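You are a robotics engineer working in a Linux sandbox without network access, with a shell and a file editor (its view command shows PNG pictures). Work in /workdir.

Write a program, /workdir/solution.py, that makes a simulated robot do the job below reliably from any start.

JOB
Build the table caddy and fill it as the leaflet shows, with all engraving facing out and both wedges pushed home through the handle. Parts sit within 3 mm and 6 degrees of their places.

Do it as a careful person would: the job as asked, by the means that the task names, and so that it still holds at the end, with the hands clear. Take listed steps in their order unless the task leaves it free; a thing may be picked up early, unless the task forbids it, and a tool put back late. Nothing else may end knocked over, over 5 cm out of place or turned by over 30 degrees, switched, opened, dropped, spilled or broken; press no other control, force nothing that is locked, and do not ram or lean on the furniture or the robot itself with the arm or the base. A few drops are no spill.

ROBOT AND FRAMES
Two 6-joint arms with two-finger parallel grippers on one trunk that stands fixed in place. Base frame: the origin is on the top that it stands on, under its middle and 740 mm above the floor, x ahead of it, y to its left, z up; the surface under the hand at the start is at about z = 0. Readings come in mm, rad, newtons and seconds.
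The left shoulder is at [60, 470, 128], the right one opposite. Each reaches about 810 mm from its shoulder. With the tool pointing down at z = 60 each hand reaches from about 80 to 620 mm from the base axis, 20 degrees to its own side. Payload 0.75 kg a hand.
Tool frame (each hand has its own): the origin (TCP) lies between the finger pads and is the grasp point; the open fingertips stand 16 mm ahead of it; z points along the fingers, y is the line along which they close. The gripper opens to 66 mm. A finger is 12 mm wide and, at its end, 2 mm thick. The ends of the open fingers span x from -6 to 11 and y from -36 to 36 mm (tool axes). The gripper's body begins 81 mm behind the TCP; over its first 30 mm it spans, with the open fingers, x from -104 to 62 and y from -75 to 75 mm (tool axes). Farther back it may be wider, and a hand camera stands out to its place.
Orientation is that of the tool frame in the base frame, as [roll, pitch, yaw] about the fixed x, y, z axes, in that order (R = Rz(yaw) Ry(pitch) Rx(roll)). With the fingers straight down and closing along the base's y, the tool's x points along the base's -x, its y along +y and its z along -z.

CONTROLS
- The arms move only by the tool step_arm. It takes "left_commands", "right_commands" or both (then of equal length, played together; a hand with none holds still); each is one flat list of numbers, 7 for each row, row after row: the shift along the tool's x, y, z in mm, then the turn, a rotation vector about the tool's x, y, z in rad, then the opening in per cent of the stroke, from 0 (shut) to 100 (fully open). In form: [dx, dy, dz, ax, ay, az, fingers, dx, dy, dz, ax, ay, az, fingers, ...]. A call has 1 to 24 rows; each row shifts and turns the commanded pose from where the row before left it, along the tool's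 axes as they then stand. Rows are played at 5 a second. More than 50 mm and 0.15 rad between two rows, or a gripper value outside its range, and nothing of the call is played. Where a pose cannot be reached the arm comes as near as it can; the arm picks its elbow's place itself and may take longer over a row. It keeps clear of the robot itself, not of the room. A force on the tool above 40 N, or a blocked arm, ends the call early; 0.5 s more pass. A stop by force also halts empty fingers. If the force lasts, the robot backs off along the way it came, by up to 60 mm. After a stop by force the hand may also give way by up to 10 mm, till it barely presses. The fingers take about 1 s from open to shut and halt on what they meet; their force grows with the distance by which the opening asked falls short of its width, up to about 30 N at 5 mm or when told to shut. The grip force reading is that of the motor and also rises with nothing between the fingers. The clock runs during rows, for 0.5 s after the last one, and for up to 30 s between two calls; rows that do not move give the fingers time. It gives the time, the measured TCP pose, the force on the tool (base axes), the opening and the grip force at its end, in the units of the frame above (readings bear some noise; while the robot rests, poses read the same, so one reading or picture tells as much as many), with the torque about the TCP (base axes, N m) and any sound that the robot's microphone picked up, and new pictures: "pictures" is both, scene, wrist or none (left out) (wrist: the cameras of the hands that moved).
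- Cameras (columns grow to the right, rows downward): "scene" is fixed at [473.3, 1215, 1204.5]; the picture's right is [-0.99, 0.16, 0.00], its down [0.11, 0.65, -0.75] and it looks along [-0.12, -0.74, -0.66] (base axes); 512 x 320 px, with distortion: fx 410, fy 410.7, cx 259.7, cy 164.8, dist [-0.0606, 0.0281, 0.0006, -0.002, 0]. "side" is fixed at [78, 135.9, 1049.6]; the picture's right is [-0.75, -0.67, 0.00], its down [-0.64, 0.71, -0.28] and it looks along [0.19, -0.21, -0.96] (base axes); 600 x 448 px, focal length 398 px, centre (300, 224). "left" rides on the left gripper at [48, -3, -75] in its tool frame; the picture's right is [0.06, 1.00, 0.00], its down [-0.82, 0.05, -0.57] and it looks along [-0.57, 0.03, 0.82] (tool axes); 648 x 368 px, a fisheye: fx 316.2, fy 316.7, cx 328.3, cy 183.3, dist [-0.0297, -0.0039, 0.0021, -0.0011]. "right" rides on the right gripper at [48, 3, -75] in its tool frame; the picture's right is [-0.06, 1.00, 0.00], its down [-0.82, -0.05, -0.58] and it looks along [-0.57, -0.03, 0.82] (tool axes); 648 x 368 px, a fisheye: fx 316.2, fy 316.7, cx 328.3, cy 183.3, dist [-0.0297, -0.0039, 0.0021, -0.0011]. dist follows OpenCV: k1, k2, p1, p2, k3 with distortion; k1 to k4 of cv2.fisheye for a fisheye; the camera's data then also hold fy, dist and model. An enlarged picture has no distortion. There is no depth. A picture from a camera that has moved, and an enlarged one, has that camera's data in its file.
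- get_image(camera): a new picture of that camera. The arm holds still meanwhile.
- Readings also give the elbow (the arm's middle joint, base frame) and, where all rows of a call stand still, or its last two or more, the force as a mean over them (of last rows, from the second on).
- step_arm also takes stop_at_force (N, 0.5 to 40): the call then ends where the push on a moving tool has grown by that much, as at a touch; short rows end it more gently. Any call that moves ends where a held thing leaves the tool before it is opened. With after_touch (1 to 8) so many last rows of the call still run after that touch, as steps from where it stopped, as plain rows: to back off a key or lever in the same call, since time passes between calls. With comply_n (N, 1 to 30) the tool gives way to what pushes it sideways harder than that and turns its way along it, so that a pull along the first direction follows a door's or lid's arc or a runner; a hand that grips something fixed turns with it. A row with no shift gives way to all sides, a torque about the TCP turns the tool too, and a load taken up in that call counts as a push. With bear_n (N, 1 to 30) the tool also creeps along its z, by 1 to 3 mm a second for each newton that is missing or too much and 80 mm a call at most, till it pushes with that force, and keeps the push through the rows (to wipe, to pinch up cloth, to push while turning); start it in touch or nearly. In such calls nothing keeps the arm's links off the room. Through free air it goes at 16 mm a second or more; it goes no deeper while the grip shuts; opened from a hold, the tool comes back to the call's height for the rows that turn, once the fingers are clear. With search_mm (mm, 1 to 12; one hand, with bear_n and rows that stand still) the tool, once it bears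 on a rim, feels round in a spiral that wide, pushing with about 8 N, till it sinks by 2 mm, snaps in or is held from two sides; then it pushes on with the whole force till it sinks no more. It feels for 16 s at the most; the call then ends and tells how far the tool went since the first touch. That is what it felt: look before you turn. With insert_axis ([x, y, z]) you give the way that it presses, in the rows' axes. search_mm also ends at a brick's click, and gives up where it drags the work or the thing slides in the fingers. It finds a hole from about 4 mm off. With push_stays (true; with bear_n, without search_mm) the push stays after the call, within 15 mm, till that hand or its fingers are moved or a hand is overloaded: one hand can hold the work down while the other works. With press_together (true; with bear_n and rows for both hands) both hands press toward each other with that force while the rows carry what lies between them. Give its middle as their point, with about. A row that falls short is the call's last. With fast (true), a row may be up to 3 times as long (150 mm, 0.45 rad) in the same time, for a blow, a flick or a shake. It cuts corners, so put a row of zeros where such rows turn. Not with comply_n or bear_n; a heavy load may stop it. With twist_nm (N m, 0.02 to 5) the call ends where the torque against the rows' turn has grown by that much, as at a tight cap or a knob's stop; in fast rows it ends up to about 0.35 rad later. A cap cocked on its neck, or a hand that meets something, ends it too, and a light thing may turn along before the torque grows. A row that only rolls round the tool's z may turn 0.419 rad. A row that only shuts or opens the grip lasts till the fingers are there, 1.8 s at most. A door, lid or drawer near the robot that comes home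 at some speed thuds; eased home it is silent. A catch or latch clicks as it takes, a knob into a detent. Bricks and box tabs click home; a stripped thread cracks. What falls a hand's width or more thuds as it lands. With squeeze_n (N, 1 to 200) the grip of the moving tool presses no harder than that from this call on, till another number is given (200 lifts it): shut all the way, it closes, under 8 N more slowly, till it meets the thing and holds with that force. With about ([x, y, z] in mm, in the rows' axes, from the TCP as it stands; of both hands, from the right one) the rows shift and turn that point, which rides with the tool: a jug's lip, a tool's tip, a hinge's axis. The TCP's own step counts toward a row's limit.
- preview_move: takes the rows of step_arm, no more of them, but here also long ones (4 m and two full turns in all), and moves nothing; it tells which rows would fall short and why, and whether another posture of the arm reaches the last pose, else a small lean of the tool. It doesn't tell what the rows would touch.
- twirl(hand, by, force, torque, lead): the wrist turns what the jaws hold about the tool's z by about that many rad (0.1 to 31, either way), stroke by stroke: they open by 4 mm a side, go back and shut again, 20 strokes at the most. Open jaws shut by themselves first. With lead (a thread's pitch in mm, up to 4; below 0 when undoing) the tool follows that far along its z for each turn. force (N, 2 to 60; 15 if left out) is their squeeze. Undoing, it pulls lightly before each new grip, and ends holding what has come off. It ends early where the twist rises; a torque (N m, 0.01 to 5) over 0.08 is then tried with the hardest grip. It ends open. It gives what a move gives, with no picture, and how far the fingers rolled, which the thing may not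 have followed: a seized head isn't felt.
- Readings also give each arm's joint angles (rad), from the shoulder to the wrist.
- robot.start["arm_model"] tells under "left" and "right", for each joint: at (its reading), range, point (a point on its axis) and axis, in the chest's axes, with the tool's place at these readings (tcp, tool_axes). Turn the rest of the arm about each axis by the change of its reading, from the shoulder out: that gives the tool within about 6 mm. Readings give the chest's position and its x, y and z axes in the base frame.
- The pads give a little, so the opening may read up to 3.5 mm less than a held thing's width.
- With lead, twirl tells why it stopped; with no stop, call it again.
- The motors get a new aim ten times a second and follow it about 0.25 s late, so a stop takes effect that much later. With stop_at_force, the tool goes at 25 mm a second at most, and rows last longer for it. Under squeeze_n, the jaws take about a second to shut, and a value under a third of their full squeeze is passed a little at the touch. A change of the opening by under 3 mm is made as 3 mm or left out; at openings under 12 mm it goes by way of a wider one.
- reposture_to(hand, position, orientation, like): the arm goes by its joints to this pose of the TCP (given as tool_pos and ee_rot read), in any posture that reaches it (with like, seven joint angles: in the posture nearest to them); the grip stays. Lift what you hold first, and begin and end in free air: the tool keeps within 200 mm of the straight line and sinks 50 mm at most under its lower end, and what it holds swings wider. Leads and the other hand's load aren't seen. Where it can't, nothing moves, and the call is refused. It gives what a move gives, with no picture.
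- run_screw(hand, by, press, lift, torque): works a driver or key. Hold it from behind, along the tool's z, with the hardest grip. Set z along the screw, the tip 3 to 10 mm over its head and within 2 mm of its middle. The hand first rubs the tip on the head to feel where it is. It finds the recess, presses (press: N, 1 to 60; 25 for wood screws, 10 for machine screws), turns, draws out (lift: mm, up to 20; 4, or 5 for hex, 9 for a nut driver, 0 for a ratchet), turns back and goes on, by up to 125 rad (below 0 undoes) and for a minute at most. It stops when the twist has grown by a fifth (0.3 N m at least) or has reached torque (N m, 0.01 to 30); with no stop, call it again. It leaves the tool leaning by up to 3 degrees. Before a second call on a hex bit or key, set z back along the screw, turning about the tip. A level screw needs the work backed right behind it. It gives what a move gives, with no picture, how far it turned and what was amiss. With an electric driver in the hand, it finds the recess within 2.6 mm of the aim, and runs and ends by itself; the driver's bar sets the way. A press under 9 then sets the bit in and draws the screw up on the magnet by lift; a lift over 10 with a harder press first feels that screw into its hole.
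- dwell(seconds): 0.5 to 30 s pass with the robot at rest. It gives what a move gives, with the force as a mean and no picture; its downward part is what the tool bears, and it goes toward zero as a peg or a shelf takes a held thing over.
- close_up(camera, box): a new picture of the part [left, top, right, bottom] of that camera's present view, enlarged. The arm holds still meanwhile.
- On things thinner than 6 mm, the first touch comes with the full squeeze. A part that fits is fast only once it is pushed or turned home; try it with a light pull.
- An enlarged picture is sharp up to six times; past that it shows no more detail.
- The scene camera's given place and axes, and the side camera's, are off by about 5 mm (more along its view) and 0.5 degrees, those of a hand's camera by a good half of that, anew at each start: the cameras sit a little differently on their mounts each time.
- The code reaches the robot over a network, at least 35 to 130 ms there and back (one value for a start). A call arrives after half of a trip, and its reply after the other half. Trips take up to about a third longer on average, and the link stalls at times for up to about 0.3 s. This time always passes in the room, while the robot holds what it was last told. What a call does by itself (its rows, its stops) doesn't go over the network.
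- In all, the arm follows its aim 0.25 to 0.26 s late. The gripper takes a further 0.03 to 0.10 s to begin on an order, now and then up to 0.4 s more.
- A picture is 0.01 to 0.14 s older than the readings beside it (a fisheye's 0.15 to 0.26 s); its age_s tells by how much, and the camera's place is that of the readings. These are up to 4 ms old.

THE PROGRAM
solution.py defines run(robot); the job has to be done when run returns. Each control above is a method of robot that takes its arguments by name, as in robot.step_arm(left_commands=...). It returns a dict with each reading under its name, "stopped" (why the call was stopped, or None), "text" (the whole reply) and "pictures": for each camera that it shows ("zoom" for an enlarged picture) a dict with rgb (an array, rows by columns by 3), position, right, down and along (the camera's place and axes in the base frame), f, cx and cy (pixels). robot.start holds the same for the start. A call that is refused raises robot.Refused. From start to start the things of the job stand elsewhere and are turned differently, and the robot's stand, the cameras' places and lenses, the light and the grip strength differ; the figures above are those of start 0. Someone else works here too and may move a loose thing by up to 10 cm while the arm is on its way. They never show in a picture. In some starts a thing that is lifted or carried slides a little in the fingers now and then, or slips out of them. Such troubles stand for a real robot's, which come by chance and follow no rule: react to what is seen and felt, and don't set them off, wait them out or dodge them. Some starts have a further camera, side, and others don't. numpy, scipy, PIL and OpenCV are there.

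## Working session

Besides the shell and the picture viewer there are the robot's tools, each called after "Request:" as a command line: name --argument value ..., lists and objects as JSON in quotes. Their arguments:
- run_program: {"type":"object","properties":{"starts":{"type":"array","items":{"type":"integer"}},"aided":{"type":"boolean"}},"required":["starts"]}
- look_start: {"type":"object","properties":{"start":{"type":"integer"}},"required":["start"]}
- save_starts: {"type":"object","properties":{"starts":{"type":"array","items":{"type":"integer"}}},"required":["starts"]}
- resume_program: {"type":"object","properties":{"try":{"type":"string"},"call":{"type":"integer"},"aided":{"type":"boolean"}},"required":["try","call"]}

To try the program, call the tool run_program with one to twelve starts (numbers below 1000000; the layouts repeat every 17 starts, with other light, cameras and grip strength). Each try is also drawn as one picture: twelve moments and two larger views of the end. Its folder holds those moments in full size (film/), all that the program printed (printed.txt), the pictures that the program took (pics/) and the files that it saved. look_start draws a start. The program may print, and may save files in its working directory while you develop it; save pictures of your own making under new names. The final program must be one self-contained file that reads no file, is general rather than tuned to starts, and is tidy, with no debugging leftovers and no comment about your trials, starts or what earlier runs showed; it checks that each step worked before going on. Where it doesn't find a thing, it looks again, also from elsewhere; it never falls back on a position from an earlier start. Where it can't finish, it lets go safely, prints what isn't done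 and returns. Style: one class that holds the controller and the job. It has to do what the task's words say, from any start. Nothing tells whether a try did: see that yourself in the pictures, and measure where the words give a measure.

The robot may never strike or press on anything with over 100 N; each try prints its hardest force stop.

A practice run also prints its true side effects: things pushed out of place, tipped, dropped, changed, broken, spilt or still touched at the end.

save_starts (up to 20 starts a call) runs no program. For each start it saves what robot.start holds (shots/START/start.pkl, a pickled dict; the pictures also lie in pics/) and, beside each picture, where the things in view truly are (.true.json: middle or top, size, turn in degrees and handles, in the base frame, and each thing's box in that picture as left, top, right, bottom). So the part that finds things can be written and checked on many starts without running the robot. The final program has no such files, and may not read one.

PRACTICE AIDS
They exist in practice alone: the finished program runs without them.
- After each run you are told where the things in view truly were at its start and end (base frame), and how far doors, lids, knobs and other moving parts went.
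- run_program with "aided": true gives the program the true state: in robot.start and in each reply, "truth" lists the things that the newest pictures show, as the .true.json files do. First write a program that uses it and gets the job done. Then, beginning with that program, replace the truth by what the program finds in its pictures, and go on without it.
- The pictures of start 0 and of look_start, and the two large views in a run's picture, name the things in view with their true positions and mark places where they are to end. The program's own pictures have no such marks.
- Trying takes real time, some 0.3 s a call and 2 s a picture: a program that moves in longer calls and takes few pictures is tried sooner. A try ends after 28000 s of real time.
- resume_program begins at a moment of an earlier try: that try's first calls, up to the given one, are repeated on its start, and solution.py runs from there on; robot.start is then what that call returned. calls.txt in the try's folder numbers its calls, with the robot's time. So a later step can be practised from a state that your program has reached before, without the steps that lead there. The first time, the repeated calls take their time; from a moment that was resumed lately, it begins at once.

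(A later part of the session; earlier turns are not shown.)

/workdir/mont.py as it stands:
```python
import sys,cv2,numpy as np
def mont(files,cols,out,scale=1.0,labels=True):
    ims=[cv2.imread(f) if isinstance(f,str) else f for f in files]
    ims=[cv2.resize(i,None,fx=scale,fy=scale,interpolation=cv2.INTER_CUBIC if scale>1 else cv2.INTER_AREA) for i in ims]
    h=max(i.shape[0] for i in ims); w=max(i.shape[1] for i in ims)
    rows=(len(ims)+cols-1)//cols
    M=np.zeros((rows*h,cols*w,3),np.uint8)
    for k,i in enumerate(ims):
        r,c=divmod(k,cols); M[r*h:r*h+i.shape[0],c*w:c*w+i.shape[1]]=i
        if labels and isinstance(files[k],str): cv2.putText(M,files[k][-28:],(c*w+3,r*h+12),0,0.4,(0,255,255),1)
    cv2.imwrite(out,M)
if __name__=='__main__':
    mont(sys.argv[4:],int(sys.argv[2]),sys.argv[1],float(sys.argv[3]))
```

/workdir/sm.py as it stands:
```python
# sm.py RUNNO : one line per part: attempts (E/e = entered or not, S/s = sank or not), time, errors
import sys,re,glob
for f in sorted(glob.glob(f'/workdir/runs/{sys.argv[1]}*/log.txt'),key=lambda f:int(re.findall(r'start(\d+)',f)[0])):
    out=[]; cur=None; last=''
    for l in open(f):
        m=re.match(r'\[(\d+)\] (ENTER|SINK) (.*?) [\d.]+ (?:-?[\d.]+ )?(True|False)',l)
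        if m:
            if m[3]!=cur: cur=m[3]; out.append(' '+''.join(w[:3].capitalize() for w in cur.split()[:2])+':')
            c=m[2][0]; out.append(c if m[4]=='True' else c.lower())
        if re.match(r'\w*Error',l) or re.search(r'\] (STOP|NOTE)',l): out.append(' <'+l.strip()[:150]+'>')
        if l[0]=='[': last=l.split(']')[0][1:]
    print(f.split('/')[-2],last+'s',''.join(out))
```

Request:
run_program --starts '[62,63,64,48,66,50]' --aided true

```text
start 62: the program ran to its end; ended at 2097 s after 1128 calls; force stops 0; side effects: none; picture: runs/046_start62/film.png
truly, at the start (base frame, mm): caddy base middle [209.0, 40.0, 5.0], turned -124.0 degrees; caddy end wall middle [190.0, 295.0, 40.0], turned -90.0 degrees; engraved caddy wall middle [300.0, 295.0, 37.0], turned -90.0 degrees; caddy end wall middle [245.0, 295.0, 40.0], turned -90.0 degrees; engraved caddy wall middle [355.0, 295.0, 37.0], turned -90.0 degrees; caddy handle middle [410.0, 295.0, 75.0], turned -90.0 degrees; ketchup bottle middle [608.0, -355.0, 73.0], turned 85.0 degrees; mustard bottle middle [375.0, -220.0, 73.0], turned -106.0 degrees; salt shaker middle [338.0, -500.0, 44.0], turned -126.0 degrees; pepper shaker middle [543.0, -396.0, 44.0], turned 22.0 degrees; toothpick dispenser middle [434.0, -397.0, 44.0], turned 73.0 degrees; caddy deck middle [265.0, -240.0, 23.0], turned -90.0 degrees; caddy wedge middle [395.0, 13.0, 24.0], turned -90.0 degrees; caddy wedge middle [395.0, -52.0, 24.0], turned -90.0 degrees; menu plaque middle [395.0, 100.0, 64.0], turned -90.0 degrees; caddy leaflet middle [540.0, 74.0, 133.0], turned -94.0 degrees
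truly, at the end (base frame, mm): caddy base middle [224.0, 20.0, 5.0], turned -179.0 degrees; caddy end wall middle [320.0, 22.0, 34.0], turned -89.0 degrees; engraved caddy wall middle [225.0, -36.0, 31.0], turned 1.0 degrees; caddy end wall middle [128.0, 18.0, 34.0], turned -89.0 degrees; engraved caddy wall middle [223.0, 76.0, 31.0], turned -179.0 degrees; caddy handle middle [224.0, 20.0, 69.0], turned 1.0 degrees; ketchup bottle middle [292.0, -7.0, 84.0], turned 56.0 degrees; mustard bottle middle [160.0, -9.0, 84.0], turned -75.0 degrees; salt shaker middle [290.0, 51.0, 55.0], turned 66.0 degrees; pepper shaker middle [159.0, 48.0, 55.0], turned 145.0 degrees; toothpick dispenser middle [227.0, -16.0, 54.0], turned 161.0 degrees; caddy deck middle [224.0, 20.0, 63.0], turned -179.0 degrees; caddy wedge middle [200.0, 21.0, 82.0], turned -89.0 degrees; caddy wedge middle [248.0, 22.0, 82.0], turned -89.0 degrees; menu plaque middle [223.0, 68.0, 67.0], turned -179.0 degrees; caddy leaflet middle [540.0, 74.0, 133.0], turned -94.0 degrees

start 63: the program ran to its end; ended at 2142 s after 1128 calls; force stops 0; side effects: none; picture: runs/046_start63/film.png
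truly, at the start (base frame, mm): caddy base middle [254.0, 2.0, 5.0], turned -44.0 degrees; caddy end wall middle [240.0, 245.0, 40.0], turned -90.0 degrees; engraved caddy wall middle [350.0, 245.0, 37.0], turned -90.0 degrees; caddy end wall middle [295.0, 245.0, 40.0], turned -90.0 degrees; engraved caddy wall middle [405.0, 245.0, 37.0], turned -90.0 degrees; caddy handle middle [460.0, 245.0, 75.0], turned -90.0 degrees; ketchup bottle middle [508.0, -182.0, 73.0], turned 167.0 degrees; mustard bottle middle [509.0, -412.0, 73.0], turned 89.0 degrees; salt shaker middle [284.0, -519.0, 44.0], turned 131.0 degrees; pepper shaker middle [395.0, -448.0, 44.0], turned -107.0 degrees; toothpick dispenser middle [493.0, -262.0, 44.0], turned 155.0 degrees; caddy deck middle [315.0, -290.0, 23.0], turned -90.0 degrees; caddy wedge middle [445.0, -37.0, 24.0], turned -90.0 degrees; caddy wedge middle [445.0, -102.0, 24.0], turned -90.0 degrees; menu plaque middle [445.0, 50.0, 64.0], turned -90.0 degrees; caddy leaflet middle [608.0, 91.0, 133.0], turned -87.0 degrees
truly, at the end (base frame, mm): caddy base middle [216.0, 1.0, 5.0], turned -3.0 degrees; caddy end wall middle [312.0, -3.0, 34.0], turned -93.0 degrees; engraved caddy wall middle [214.0, -55.0, 31.0], turned -3.0 degrees; caddy end wall middle [120.0, 5.0, 34.0], turned -93.0 degrees; engraved caddy wall middle [219.0, 57.0, 31.0], turned 177.0 degrees; caddy handle middle [216.0, 1.0, 69.0], turned -3.0 degrees; ketchup bottle middle [282.0, -31.0, 84.0], turned -73.0 degrees; mustard bottle middle [149.0, -26.0, 84.0], turned 146.0 degrees; salt shaker middle [284.0, 25.0, 55.0], turned -174.0 degrees; pepper shaker middle [152.0, 33.0, 55.0], turned 32.0 degrees; toothpick dispenser middle [216.0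, -36.0, 54.0], turned -150.0 degrees; caddy deck middle [216.0, 1.0, 63.0], turned 178.0 degrees; caddy wedge middle [192.0, 4.0, 82.0], turned -93.0 degrees; caddy wedge middle [240.0, 1.0, 82.0], turned -93.0 degrees; menu plaque middle [218.0, 48.0, 67.0], turned 178.0 degrees; caddy leaflet middle [608.0, 91.0, 133.0], turned -87.0 degrees

start 64: the program ran to its end; ended at 541 s after 180 calls; force stops 0; side effects: none; picture: runs/046_start64/film.png
truly, at the start (base frame, mm): caddy base middle [256.0, -44.0, 5.0], turned 106.0 degrees; caddy end wall middle [240.0, 245.0, 40.0], turned -90.0 degrees; engraved caddy wall middle [350.0, 245.0, 37.0], turned -90.0 degrees; caddy end wall middle [295.0, 245.0, 40.0], turned -90.0 degrees; engraved caddy wall middle [405.0, 245.0, 37.0], turned -90.0 degrees; caddy handle middle [460.0, 245.0, 75.0], turned -90.0 degrees; ketchup bottle middle [459.0, -412.0, 73.0], turned 154.0 degrees; mustard bottle middle [417.0, -564.0, 21.0], turned 146.0 degrees; salt shaker middle [415.0, -329.0, 44.0], turned -177.0 degrees; pepper shaker middle [458.0, -571.0, 44.0], turned -15.0 degrees; toothpick dispenser middle [116.0, -261.0, 44.0], turned -95.0 degrees; caddy deck middle [315.0, -290.0, 23.0], turned -90.0 degrees; caddy wedge middle [445.0, -37.0, 24.0], turned -90.0 degrees; caddy wedge middle [445.0, -102.0, 24.0], turned -90.0 degrees; menu plaque middle [445.0, 50.0, 64.0], turned -90.0 degrees; caddy leaflet middle [613.0, -41.0, 133.0], turned -90.0 degrees
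truly, at the end (base frame, mm): caddy base middle [256.0, -44.0, 5.0], turned 106.0 degrees; caddy end wall middle [240.0, 245.0, 40.0], turned -90.0 degrees; engraved caddy wall middle [350.0, 245.0, 37.0], turned -90.0 degrees; caddy end wall middle [295.0, 245.0, 40.0], turned -90.0 degrees; engraved caddy wall middle [405.0, 245.0, 37.0], turned -90.0 degrees; caddy handle middle [460.0, 245.0, 75.0], turned -90.0 degrees; ketchup bottle middle [459.0, -412.0, 73.0], turned 154.0 degrees; mustard bottle middle [417.0, -564.0, 21.0], turned 146.0 degrees; salt shaker middle [415.0, -329.0, 44.0], turned -177.0 degrees; pepper shaker middle [458.0, -571.0, 44.0], turned -15.0 degrees; toothpick dispenser middle [116.0, -261.0, 44.0], turned -95.0 degrees; caddy deck middle [315.0, -290.0, 23.0], turned -90.0 degrees; caddy wedge middle [445.0, -37.0, 24.0], turned -90.0 degrees; caddy wedge middle [445.0, -102.0, 24.0], turned -90.0 degrees; menu plaque middle [445.0, 50.0, 64.0], turned -90.0 degrees
Stopped, since the pepper isn't found. Not in place: handle, first end wall, second end wall, near long wall, far long wall, deck, second wedge, first wedge, salt, pepper, toothpicks, ketchup, mustard, plaque.

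start 48: the program ran to its end; ended at 2021 s after 1050 calls; force stops 0; side effects: none; picture: runs/046_start48/film.png
truly, at the start (base frame, mm): caddy base middle [205.0, -32.0, 5.0], turned -122.0 degrees; caddy end wall middle [240.0, 245.0, 40.0], turned -90.0 degrees; engraved caddy wall middle [350.0, 245.0, 37.0], turned -90.0 degrees; caddy end wall middle [295.0, 245.0, 40.0], turned -90.0 degrees; engraved caddy wall middle [405.0, 245.0, 37.0], turned -90.0 degrees; caddy handle middle [460.0, 245.0, 75.0], turned -90.0 degrees; ketchup bottle middle [599.0, -408.0, 73.0], turned -123.0 degrees; mustard bottle middle [427.0, -210.0, 73.0], turned 170.0 degrees; salt shaker middle [516.0, -280.0, 44.0], turned -1.0 degrees; pepper shaker middle [292.0, -569.0, 44.0], turned 107.0 degrees; toothpick dispenser middle [267.0, -444.0, 44.0], turned -74.0 degrees; caddy deck middle [315.0, -290.0, 23.0], turned -90.0 degrees; caddy wedge middle [445.0, -37.0, 24.0], turned -90.0 degrees; caddy wedge middle [445.0, -102.0, 24.0], turned -90.0 degrees; menu plaque middle [445.0, 50.0, 64.0], turned -90.0 degrees; size block middle [300.0, 880.0, 71.0], turned -82.0 degrees
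truly, at the end (base frame, mm): caddy base middle [216.0, 12.0, 5.0], turned -177.0 degrees; caddy end wall middle [312.0, 17.0, 34.0], turned -87.0 degrees; engraved caddy wall middle [218.0, -44.0, 31.0], turned 3.0 degrees; caddy end wall middle [120.0, 7.0, 34.0], turned -87.0 degrees; engraved caddy wall middle [213.0, 68.0, 31.0], turned -177.0 degrees; caddy handle middle [216.0, 12.0, 69.0], turned 3.0 degrees; ketchup bottle middle [283.0, -15.0, 84.0], turned -6.0 degrees; mustard bottle middle [151.0, -20.0, 84.0], turned -167.0 degrees; salt shaker middle [281.0, 43.0, 55.0], turned 18.0 degrees; pepper shaker middle [149.0, 35.0, 55.0], turned -171.0 degrees; toothpick dispenser middle [219.0, -25.0, 54.0], turned 4.0 degrees; caddy deck middle [216.0, 12.0, 63.0], turned -177.0 degrees; caddy wedge middle [192.0, 11.0, 82.0], turned -87.0 degrees; caddy wedge middle [240.0, 14.0, 82.0], turned -87.0 degrees; menu plaque middle [212.0, 59.0, 67.0], turned -177.0 degrees

start 66: the program ran to its end; ended at 1934 s after 1022 calls; force stops 0; side effects: none; picture: runs/046_start66/film.png
truly, at the start (base frame, mm): caddy base middle [186.0, -67.0, 5.0], turned -64.0 degrees; caddy end wall middle [190.0, 245.0, 40.0], turned -90.0 degrees; engraved caddy wall middle [300.0, 245.0, 37.0], turned -90.0 degrees; caddy end wall middle [245.0, 245.0, 40.0], turned -90.0 degrees; engraved caddy wall middle [355.0, 245.0, 37.0], turned -90.0 degrees; caddy handle middle [410.0, 245.0, 75.0], turned -90.0 degrees; ketchup bottle middle [341.0, -555.0, 73.0], turned -152.0 degrees; mustard bottle middle [399.0, -189.0, 73.0], turned 80.0 degrees; salt shaker middle [378.0, -365.0, 44.0], turned -136.0 degrees; pepper shaker middle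 [437.0, -451.0, 44.0], turned 36.0 degrees; toothpick dispenser middle [339.0, -474.0, 44.0], turned 167.0 degrees; caddy deck middle [265.0, -290.0, 23.0], turned -90.0 degrees; caddy wedge middle [395.0, -37.0, 24.0], turned -90.0 degrees; caddy wedge middle [395.0, -102.0, 24.0], turned -90.0 degrees; menu plaque middle [395.0, 50.0, 64.0], turned -90.0 degrees; caddy leaflet middle [550.0, 40.0, 133.0], turned -89.0 degrees
truly, at the end (base frame, mm): caddy base middle [218.0, 16.0, 5.0], turned -1.0 degrees; caddy end wall middle [314.0, 15.0, 34.0], turned -91.0 degrees; engraved caddy wall middle [217.0, -40.0, 31.0], turned -1.0 degrees; caddy end wall middle [122.0, 18.0, 34.0], turned -91.0 degrees; engraved caddy wall middle [219.0, 72.0, 31.0], turned 179.0 degrees; caddy handle middle [217.0, 16.0, 69.0], turned -1.0 degrees; ketchup bottle middle [284.0, -14.0, 84.0], turned -90.0 degrees; mustard bottle middle [153.0, -11.0, 84.0], turned 98.0 degrees; salt shaker middle [285.0, 42.0, 55.0], turned -120.0 degrees; pepper shaker middle [152.0, 47.0, 55.0], turned 165.0 degrees; toothpick dispenser middle [218.0, -20.0, 54.0], turned -66.0 degrees; caddy deck middle [218.0, 16.0, 63.0], turned 179.0 degrees; caddy wedge middle [194.0, 18.0, 82.0], turned -91.0 degrees; caddy wedge middle [242.0, 17.0, 82.0], turned -91.0 degrees; menu plaque middle [218.0, 64.0, 67.0], turned 179.0 degrees

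start 50: the program ran to its end; ended at 1906 s after 1063 calls; force stops 0; side effects: none; picture: runs/046_start50/film.png
truly, at the start (base frame, mm): caddy base middle [250.0, 21.0, 5.0], turned 173.0 degrees; caddy end wall middle [240.0, 245.0, 40.0], turned -90.0 degrees; engraved caddy wall middle [350.0, 245.0, 37.0], turned -90.0 degrees; caddy end wall middle [295.0, 245.0, 40.0], turned -90.0 degrees; engraved caddy wall middle [405.0, 245.0, 37.0], turned -90.0 degrees; caddy handle middle [460.0, 245.0, 75.0], turned -90.0 degrees; ketchup bottle middle [644.0, -405.0, 73.0], turned -172.0 degrees; mustard bottle middle [374.0, -105.0, 73.0], turned -151.0 degrees; salt shaker middle [372.0, -501.0, 44.0], turned -122.0 degrees; pepper shaker middle [159.0, -96.0, 44.0], turned 144.0 degrees; toothpick dispenser middle [466.0, -255.0, 44.0], turned 34.0 degrees; caddy deck middle [315.0, -290.0, 23.0], turned -90.0 degrees; caddy wedge middle [445.0, -37.0, 24.0], turned -90.0 degrees; caddy wedge middle [445.0, -102.0, 24.0], turned -90.0 degrees; menu plaque middle [445.0, 50.0, 64.0], turned -90.0 degrees; caddy leaflet middle [614.0, 10.0, 133.0], turned -90.0 degrees
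truly, at the end (base frame, mm): caddy base middle [232.0, 10.0, 5.0], turned -179.0 degrees; caddy end wall middle [328.0, 13.0, 34.0], turned -89.0 degrees; engraved caddy wall middle [233.0, -46.0, 31.0], turned 1.0 degrees; caddy end wall middle [136.0, 8.0, 34.0], turned -89.0 degrees; engraved caddy wall middle [230.0, 66.0, 31.0], turned -179.0 degrees; caddy handle middle [231.0, 10.0, 69.0], turned 1.0 degrees; ketchup bottle middle [299.0, -18.0, 84.0], turned -94.0 degrees; mustard bottle middle [166.0, -20.0, 84.0], turned -142.0 degrees; salt shaker middle [298.0, 39.0, 55.0], turned -75.0 degrees; pepper shaker middle [166.0, 36.0, 55.0], turned -142.0 degrees; toothpick dispenser middle [232.0, -28.0, 54.0], turned 82.0 degrees; caddy deck middle [232.0, 10.0, 63.0], turned -179.0 degrees; caddy wedge middle [208.0, 11.0, 82.0], turned -89.0 degrees; caddy wedge middle [256.0, 12.0, 82.0], turned -87.0 degrees; menu plaque middle [230.0, 57.0, 67.0], turned -179.0 degrees
```

```bash
cd /workdir; python3 sm.py 046 | cut -c1-220 | head -70; grep -n "SEARCH\|CONFIRM" runs/046_start64/log.txt | cut -c1-150
```

```text
046_start48 2021s  <[175] NOTE the base isn't where it was | slide_base slide_base close_on look> Han:ES FirEnd:ES SecEnd:ES NeaLon:ESSES FarLon:ESSES Dec:ESS Pla:ESsESsESS SecWed:ESS FirWed:ESS Sal:ESS Pep:ESS Too:ESS K
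046_start50 1906s  <[170] NOTE aside pepper> Pep:ESS <[224] NOTE aside mustard> Mus:ESS Han:eeES FirEnd:ES SecEnd:ES NeaLon:ESSES FarLon:ESSES Dec:ESS Pla:eESS SecWed:ESS FirWed:ESS Sal:ESS Pep:ESS Too:ESS Ket:ESS Mus:ES
046_start62 2096s  Han:eeES FirEnd:ES SecEnd:ES NeaLon:ESSeES FarLon:ESSES <[851] NOTE aside mustard> Mus:ESS Dec:ESS Pla:ESS SecWed:ESS FirWed:ESS Sal:eESS Pep:ESS Too:ESS Ket:ESS Mus:ESS Pla:ESS
046_start63 2142s  Han:ES FirEnd:ES SecEnd:ES NeaLon:ESSES FarLon:ESSES Dec:ESS Pla:ESS SecWed:ESS FirWed:eeESS Sal:ESS Pep:ESS Too:ESsESsESS Ket:ESS Mus:ESS Pla:ESS
046_start64 541s 
046_start66 1934s  Han:ES FirEnd:ES SecEnd:ES NeaLon:ESSES FarLon:ESSES Dec:ESS Pla:ESS SecWed:ESS FirWed:ESS Sal:ESS Pep:ESS Too:ESS Ket:ESS Mus:ESS Pla:ESS
7:[13] SEARCH base 0.78 [245. -53.   5.] -74 up 2 0.4s
12:[16] CONFIRM base True [251.3 -47.7   5.4] 107.8 tilt 0.0
36:[74] SEARCH racks 0.72 [356. 248.   0.] -1 up 3 0.3s
70:[126] SEARCH leaflet 0.73 [616. -41.   0.] 1 up 11 1.2s
71:[126] SEARCH deck 0.85 [ 321. -288.   22.] -90 up 11 2.7s
76:[137] CONFIRM deck True [ 322.6 -287.2   23. ] -89.6 tilt 0.1
77:[137] SEARCH mustard 0.65 [ 423. -579.   21.] -115 lying 11 2.3s
82:[143] CONFIRM mustard True [ 413.5 -582.1   21. ] 60.2 tilt 90.0
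83:[143] SEARCH ketchup 0.76 [ 465. -410.   73.] 34 up 11 2.2s
88:[148] CONFIRM ketchup True [ 469.1 -408.7   73. ] -146.2 tilt 0.0
89:[148] SEARCH toothpicks 0.76 [ 125. -264.   43.] -154 up 11 2.1s
94:[160] CONFIRM toothpicks True [ 125.3 -262.1   43.3] -154.4 tilt 0.0
95:[160] SEARCH pepper 0.55 [ 162. -499.   44.] -155 up 11 2.6s
99:[177] CONFIRM pepper False [ 162.  -498.8   44. ] 25.2 tilt 0.0
106:[211] SEARCH pepper 0.52 [ 148. -526.   44.] -75 up 13 3.0s
110:[217] CONFIRM pepper False [ 148.  -525.5   44. ] -74.7 tilt 0.0
118:[234] SEARCH pepper 0.54 [ 440. -590.   44.] -158 up 15 3.5s
122:[246] CONFIRM pepper False [ 439.7 -589.5   44. ] 22.0 tilt 0.0
129:[257] SEARCH pepper 0.56 [ 688. -271.   44.] -4 up 17 3.5s
133:[267] CONFIRM pepper False [ 688.4 -271.4   44. ] -3.8 tilt 0.0
140:[288] SEARCH pepper 0.58 [ 84. 374.  44.] -145 up 19 4.2s
144:[305] CONFIRM pepper False [ 83.6 373.6  44. ] 35.3 tilt 0.0
151:[324] SEARCH pepper 0.56 [156. 437.  44.] 8 up 21 6.0s
155:[341] CONFIRM pepper False [156. 437.  44.] 8.3 tilt 0.0
162:[365] SEARCH pepper 0.61 [ 162. -499.   44.] 108 up 23 4.8s
166:[375] CONFIRM pepper False [ 161.9 -498.9   44. ] -72.3 tilt 0.0
175:[400] SEARCH pepper 0.63 [603. 178.  44.] -23 up 25 5.5s
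179:[410] CONFIRM pepper False [603.4 177.6  44. ] -23.1 tilt 0.0
186:[418] SEARCH pepper 0.6 [ 144. -528.   17.] 45 lying 27 4.9s
188:[418] CONFIRM pepper False [ 144.1 -528.2   17. ] 44.6 tilt 90.0
196:[438] SEARCH pepper 0.59 [ 698. -273.   44.] -78 up 29 4.9s
200:[450] CONFIRM pepper False [ 698.3 -273.1   44. ] -78.5 tilt 0.0
208:[465] SEARCH pepper 0.53 [ 91. 375.  44.] -15 up 31 6.2s
212:[484] CONFIRM pepper False [ 91.4 374.8  44. ] -14.7 tilt 0.0
219:[504] SEARCH pepper 0.56 [ 653. -257.   17.] 168 lying 33 7.2s
223:[518] CONFIRM pepper False [ 652.7 -257.2   17. ] -11.8 tilt 90.0
```

```bash
cd /workdir && sed -n 36,125p runs/046_start64/log.txt | cut -c1-150; cat pv.py; ls runs/046_start64/views | head -80 | tr '\n' ' '
```

```text
[74] SEARCH racks 0.72 [356. 248.   0.] -1 up 3 0.3s
[78] watch left [-60, 35, 330, 0] True got -54 32 356
[78] fit 14 left rough {'handle': (1.0, 252), 'first end wall': (0.98, 64), 'second end wall': (1.0, 74), 'far long wall': (0.99, 207), 'near long wal
[82] watch left [-5, 35, 330, 0] True got -5 35 366
[82] fit 15 left rough {'handle': (0.98, 287), 'first end wall': (1.0, 72), 'second end wall': (1.0, 72), 'far long wall': (1.0, 189), 'near long wall
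[88] watch right [68, 20, 350, 0] True got 69 20 352
[88] fit 16 right rough {'base': (0.92, 636), 'handle': (0.93, 229), 'first end wall': (0.84, 116), 'second end wall': (0.64, 116), 'far long wall': (
[88] fit 16 right rough {'base': (0.92, 636), 'handle': (0.93, 229), 'first end wall': (0.85, 116), 'second end wall': (0.66, 116), 'far long wall': (
[88] fit 16 right rough {'base': (0.92, 636), 'handle': (0.92, 229), 'first end wall': (0.85, 116), 'second end wall': (0.63, 118), 'far long wall': (
[88] scan 16 ((200, -120), 'right')
[92] watch right [47, 20, 350, 0] True got 45 22 351
[92] fit 17 right rough {'base': (0.93, 330), 'handle': (0.94, 299), 'near long wall': (0.63, 47), 'first wedge': (0.88, 24), 'second wedge': (0.94, 2
[92] fit 17 right rough {'base': (0.93, 330), 'handle': (0.94, 298), 'near long wall': (0.7, 48), 'first wedge': (0.88, 24), 'second wedge': (0.92, 24
[92] scan 17 ((400, -100), 'right')
[97] watch right [28, 20, 350, 0] True got 4 39 339
[97] fit 18 right rough {'first wedge': (0.94, 24), 'second wedge': (0.94, 24), 'plaque': (0.94, 100)} 0.14s
[97] scan 18 ((520, -230), 'right')
[103] watch right [8, 20, 350, 0] True got 19 27 355
[103] fit 19 right rough {'first wedge': (0.88, 24), 'second wedge': (0.96, 24), 'plaque': (1.0, 32)} 0.06s
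[103] scan 19 ((570, -400), 'right')
[106] watch right [-8, 20, 350, 0] True got -8 20 351
[106] fit 20 right rough {'first wedge': (0.81, 24)} 0.12s
[106] scan 20 ((420, -520), 'right')
[114] watch right [-122, 20, 350, 0] True got -118 33 355
[114] fit 21 right rough {} 0.01s
[114] scan 21 ((220, -520), 'right')
[118] watch right [-71, 20, 350, 0] True got -84 21 343
[118] fit 22 right rough {} 0.01s
[118] scan 22 ((250, -410), 'right')
[126] watch right [66, 20, 350, 0] True got 66 20 351
[126] fit 23 right rough {'base': (0.97, 305), 'handle': (0.78, 79), 'second end wall': (0.94, 82), 'far long wall': (0.74, 187), 'near long wall': (0
[126] fit 23 right rough {'base': (0.97, 305), 'handle': (0.78, 79), 'second end wall': (0.94, 82), 'far long wall': (0.74, 187), 'near long wall': (0
[126] fit 23 right rough {'base': (0.97, 305), 'handle': (0.78, 79), 'second end wall': (0.94, 82), 'far long wall': (0.73, 187), 'near long wall': (0
[126] scan 23 ((330, -300), 'right')
[126] SEARCH leaflet 0.73 [616. -41.   0.] 1 up 11 1.2s
[126] SEARCH deck 0.85 [ 321. -288.   22.] -90 up 11 2.7s
[137] watch right [35, 18, 285, 0] True got 36 18 288
[137] fit 24 right rough {'deck': (0.94, 685)} 0.25s
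[137] fit 24 right rough {'deck': (0.58, 706)} 0.09s
[137] fit 24 right rough {'deck': (0.94, 685)} 0.09s
[137] CONFIRM deck True [ 322.6 -287.2   23. ] -89.6 tilt 0.1
[137] SEARCH mustard 0.65 [ 423. -579.   21.] -115 lying 11 2.3s
[143] watch right [-17, 18, 285, 0] True got -34 27 304
[143] fit 25 right rough {'mustard': (0.9, 108)} 0.22s
[143] fit 25 right rough {'mustard': (0.86, 106)} 0.08s
[143] fit 25 right rough {'mustard': (0.85, 118)} 0.10s
[143] CONFIRM mustard True [ 413.5 -582.1   21. ] 60.2 tilt 90.0
[143] SEARCH ketchup 0.76 [ 465. -410.   73.] 34 up 11 2.2s
[148] watch right [-6, 42, 285, 0] True got -6 40 274
[148] fit 26 right rough {'ketchup': (0.91, 152)} 0.23s
[148] fit 26 right rough {'ketchup': (0.91, 151)} 0.09s
[148] fit 26 right rough {'ketchup': (0.88, 152)} 0.09s
[148] CONFIRM ketchup True [ 469.1 -408.7   73. ] -146.2 tilt 0.0
[148] SEARCH toothpicks 0.76 [ 125. -264.   43.] -154 up 11 2.1s
[160] watch right [141, 42, 285, 0] True got 142 43 287
[160] fit 27 right rough {'toothpicks': (0.99, 126)} 0.22s
[160] fit 27 right rough {'toothpicks': (0.97, 126)} 0.08s
[160] fit 27 right rough {'toothpicks': (0.99, 125)} 0.08s
[160] CONFIRM toothpicks True [ 125.3 -262.1   43.3] -154.4 tilt 0.0
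[160] SEARCH pepper 0.55 [ 162. -499.   44.] -155 up 11 2.6s
[177] watch right [-113, 42, 285, 0] True got -113 46 280
[177] fit 28 right rough {'pepper': (0.14, 123)} 0.29s
[177] fit 28 right rough {'pepper': (0.14, 124)} 0.09s
[177] CONFIRM pepper False [ 162.  -498.8   44. ] 25.2 tilt 0.0
[194] watch left [-156, 20, 350, 0] True got -179 19 338
[194] fit 29 left rough {'base': (0.97, 301), 'first end wall': (0.98, 56)} 0.20s
[194] scan 29 ((np.int64(140), np.int64(290)),)
[211] watch right [-169, 20, 350, 0] True got -138 35 438
[211] fit 30 right rough {} 0.02s
[211] scan 30 ((np.int64(140), np.int64(-610)),)
[211] SEARCH pepper 0.52 [ 148. -526.   44.] -75 up 13 3.0s
[217] watch right [-131, 42, 285, 0] True got -133 44 283
[217] fit 31 right rough {'pepper': (0.24, 124)} 0.23s
[217] fit 31 right rough {'pepper': (0.22, 123)} 0.09s
[217] CONFIRM pepper False [ 148.  -525.5   44. ] -74.7 tilt 0.0
[228] watch left [-23, 20, 350, 0] True got -36 38 355
[228] fit 32 left rough {} 0.02s
[228] scan 32 ((np.int64(620), np.int64(230)),)
[234] watch left [-77, 20, 350, 0] True got -78 20 347
[234] fit 33 left rough {'base': (0.98, 537), 'deck': (0.83, 827), 'handle': (1.0, 64), 'first end wall': (1.0, 47), 'second end wall': (0.78, 63), 'f
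[234] fit 33 left rough {'base': (0.98, 537), 'deck': (0.82, 826), 'handle': (1.0, 64), 'first end wall': (1.0, 47), 'second end wall': (0.77, 63), 'f
[234] scan 33 ((np.int64(140), np.int64(110)),)
[234] SEARCH pepper 0.54 [ 440. -590.   44.] -158 up 15 3.5s
[246] watch right [-38, 42, 285, 0] True got -41 41 278
[246] fit 34 right rough {'pepper': (0.04, 94)} 0.22s
[246] fit 34 right rough {'pepper': (0.03, 90)} 0.08s
[246] CONFIRM pepper False [ 439.7 -589.5   44. ] 22.0 tilt 0.0
[251] watch right [27, 20, 350, 0] True got 44 39 377
[251] fit 35 right rough {'base': (0.88, 295), 'first wedge': (1.0, 19)} 0.23s
[251] scan 35 ((np.int64(620), np.int64(-190)),)
# pv.py cols scale RUN:n RUN:jn ... -> v/a.png   (RUN as 038_2)
import sys,pickle,cv2
from mont import mont
ims=[]
for a in sys.argv[3:]:
    r,ns=a.split(':'); r,s=r.split('_'); r=f'runs/{r}_start{s}/views'
    for n in ns.split(','):
        if n[0]=='j': ims.append(cv2.imread(f'{r}/{int(n[1:]):03d}.jpg')); continue
        d,pic,h=pickle.load(open(f'{r}/{int(n):03d}.pkl','rb')); im=pic['rgb'][...,::-1].copy(); cv2.putText(im,f's{s} {n} {h}',(3,14),0,0.5,(0,255,255),1); ims.append(im)
mont(ims,int(sys.argv[1]),'v/a.png',float(sys.argv[2]))
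001.jpg 001.pkl 002.jpg 002.pkl 003.jpg 003.pkl 004.jpg 004.pkl 005.jpg 005.pkl 006.jpg 006.pkl 007.jpg 007.pkl 008.jpg 008.pkl 009.jpg 009.pkl 010.jpg 010.pkl 011.jpg 011.pkl 012.jpg 012.pkl 013.jpg 013.pkl 014.jpg 014.pkl 015.jpg 015.pkl 016.jpg 016.pkl 017.jpg 017.pkl 018.jpg 018.pkl 019.jpg 019.pkl 020.jpg 020.pkl 021.jpg 021.pkl 022.jpg 022.pkl 023.jpg 023.pkl 024.jpg 024.pkl 025.jpg 025.pkl 026.jpg 026.pkl 027.jpg 027.pkl 028.jpg 028.pkl 029.jpg 029.pkl 030.jpg 030.pkl 031.jpg 031.pkl 032.jpg 032.pkl 033.jpg 033.pkl 034.jpg 034.pkl 035.jpg 035.pkl 036.jpg 036.pkl 037.jpg 037.pkl 038.jpg 038.pkl 039.jpg 039.pkl 040.jpg 040.pkl 
```

```bash
cd /workdir && sed -n '/^def make_scan/,$p' src/c_pictures.py; cat t4.py
```

```text
def make_scan(view, camera, arms, known):
    """A whole picture made ready for searching: its colours less the table's, and its edges off some known points."""
    rays, framed = sight_lines(view)
    rays, eye = rays @ camera[:3, :3].T, camera[:3, 3]
    ends = eye + rays * eye[2] / np.maximum(-rays[..., 2:], 0.2)
    free = framed & ~blocked(arms, eye, ends.reshape(-1, 3), 2.0).reshape(framed.shape)
    tones = np.log(view.rgb + 6) @ np.float32([[1, 0, 0], [-1, 1, 1], [0, -1, 0]])
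    ground = tones[4::8, 4::8][free & (np.abs(ends[..., :2] - [280, 0]) < [240, 560]).all(-1)]
    warmth = ground[:, 0] + ground[:, 1]
    table = np.median(ground[warmth <= np.quantile(warmth, 0.3)], axis=0)
    pixels, explained = project(view, apply(inv(camera), known)).round().astype(int), np.zeros(tones.shape[:2])
    explained[tuple(pixels[in_frame(view, pixels)].T[::-1])] = 1
    sectors = np.where(cv2.dilate(explained, np.ones((5, 5))), np.nan, edge_sectors(view))
    return Record(camera=camera, ends=ends, free=free, tones=tones - table, sectors=sectors, focal=view.focal,
                  centre=view.centre, size=view.size, fisheye=view.fisheye)


def evidence(scan, colour, screens):
    """For each pixel, 1 where it has the colour, 0 where it hasn't, and -1 where a known thing hides the table."""
    hidden = blocked(screens, scan.camera[:3, 3], scan.ends.reshape(-1, 3), 1.0).reshape(scan.free.shape)
    hidden = np.kron(hidden | ~scan.free, np.ones((8, 8), bool))
    marks = np.where(hidden, -1, ((scan.tones > colour[0]) & (scan.tones < colour[1])).all(-1))
    marks[[0, -1]] = marks[:, [0, -1]] = -1
    return marks.astype(np.int8)


def free_depths(scan, screens):
    """How far each cell of a scan sees before it meets a known thing or the table."""
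    eye = scan.camera[:3, 3]
    clear = first_cuts(screens, eye, scan.ends.reshape(-1, 3), 0).reshape(scan.free.shape) * scan.free
    return clear * np.linalg.norm(scan.ends - eye, axis=2)


def likeness(shape, R, origins, sights):
    """How well some scans show a thing's colour in each of some poses, from 0 to 1."""
    probes, split = np.vstack([shape.covered, shape.beside]), [0, len(shape.covered)]
    hits, seen = np.zeros((2, len(R), 2))
    for scan, marks, depths in sights:
        ways, axes = origins - scan.camera[:3, 3], R.copy()
        if shape.profile:
            axes[..., 1] = unit(np.cross(ways, R[..., 2]))
            axes[..., 0] = np.cross(axes[..., 1], R[..., 2])
        points = ((probes @ axes.transpose(0, 2, 1) + ways[:, None]) @ scan.camera[:3, :3]).astype(np.float32)
        x, y = np.moveaxis(np.clip(project(scan, points) + 0.5, 0, scan.size - 1).astype(np.int16), 2, 0)
        values = np.where(depths[y // 8, x // 8] > np.linalg.norm(points, axis=2) - 30, marks[y, x], -1)
        weights = np.minimum(400 / np.linalg.norm(ways, axis=1, keepdims=True), 1) ** 4
        hits += weights * np.add.reduceat(values > 0, split, axis=1, dtype=int)
        seen += weights * np.add.reduceat(values >= 0, split, axis=1, dtype=int)
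    doubt = 0.15 * np.array([len(shape.covered), len(shape.beside)])
    return hits[:, 0] / (seen + doubt)[:, 0] * ((seen - hits) / (seen + doubt))[:, 1] ** 2


def outline_gains(shape, R, middles, scan, maps, depths, limit):
    """For poses of a plate, how much more of its outline a scan shows than it belies: lengthwise and crosswise."""
    every = len(shape.points) // 50 + 1
    P, N = (shape.points[::every] - shape.middle).astype(np.float32), shape.normals[::every].astype(np.float32)
    axes = (R.transpose(0, 2, 1) @ scan.camera[:3, :3]).astype(np.float32)
    origins = apply(inv(scan.camera), middles).astype(np.float32)[:, None]
    eye = -origins @ axes.transpose(0, 2, 1)
    side = np.sign(eye[..., 2])
    points = P @ axes + origins + side[..., None] * axes[:, 2:] * shape.thick / 2
    pixels = project(scan, points)
    along = project(scan, points + np.cross(Z, N).astype(np.float32) @ axes) - pixels
    sectors = np.round(np.arctan2(along[..., 1], along[..., 0]) * 8 / np.pi + 4 * side).astype(int) % 16
    x, y = np.moveaxis(np.clip(pixels + 0.5, 0, scan.size - 1).astype(int), 2, 0)
    seen = in_frame(scan, pixels) & (depths[y // 8, x // 8] > np.linalg.norm(points, axis=2) - 10)
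    weights = seen * np.minimum(3 * np.abs(unit(eye)[..., 2]), 1) * np.where(((eye - P) * N).sum(2) > 0, 1, 0.5)
    shares = np.square(N[:, :2]) / np.square(N[:, :2]).sum(0)
    return (weights * (0.7 - np.minimum(maps[sectors, y, x].astype(np.float32) / limit, 1))) @ shares


from dev import *
from mont import mont
import re,resource
def rescan(run,n):
    j,v=load(run,n); j.missing=set(); j.logf=open('/dev/null','w'); own=j.arm(v.hand)
    shown=j.visible_edges(v,j.match(v,["base","deck",*IN_RACK],True),j.state)
    known=np.vstack([np.zeros(3),*(apply(j.where(name),e[0]) for name,e in shown.items())])
    return j,v,make_scan(v,j.where(v.hand+' camera'),gather(own[:2]+own[3:]+j.arm(OTHER[v.hand])).planes,known)
if __name__=='__main__':
    run='040_start3'; ns=[int(m[1]) for l in open(f'runs/{run}/log.txt') if (m:=re.match(r'\[\d+\] scan (\d+)',l)) and int(m[1])>50]
    print(ns)
    S=[rescan(run,n) for n in (53,54,55)]
    j=S[-1][0]; j.scans=[s[2] for s in S]; name='first end wall'
    for k in range(4):
        last=shift(331,31,50)@turn('z',-90+10*k)@UPRIGHT
        t=time.process_time(); sc,T=j.search_fallen(name,last,[]); print(round(sc,2),apply(T,SHAPES[name].middle).round(1),T[:3,2],T[:3,0],f'{time.process_time()-t:.1f}s')
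    ims=[]
    for jj,v,s in S:
        jj.put(name,T,np.zeros(6)); im=jj.draw(v,[name]); ims+=[im,np.repeat((np.isfinite(s.sectors)*255).astype(np.uint8)[...,None],3,2)]
    mont(ims,2,'v/a.png',1); print(resource.getrusage(0).ru_maxrss/1e3)
```

```bash
cd /workdir && python3 pv.py 2 1 046_64:19,20,21,22,25,34
```

```text
(no output)
```

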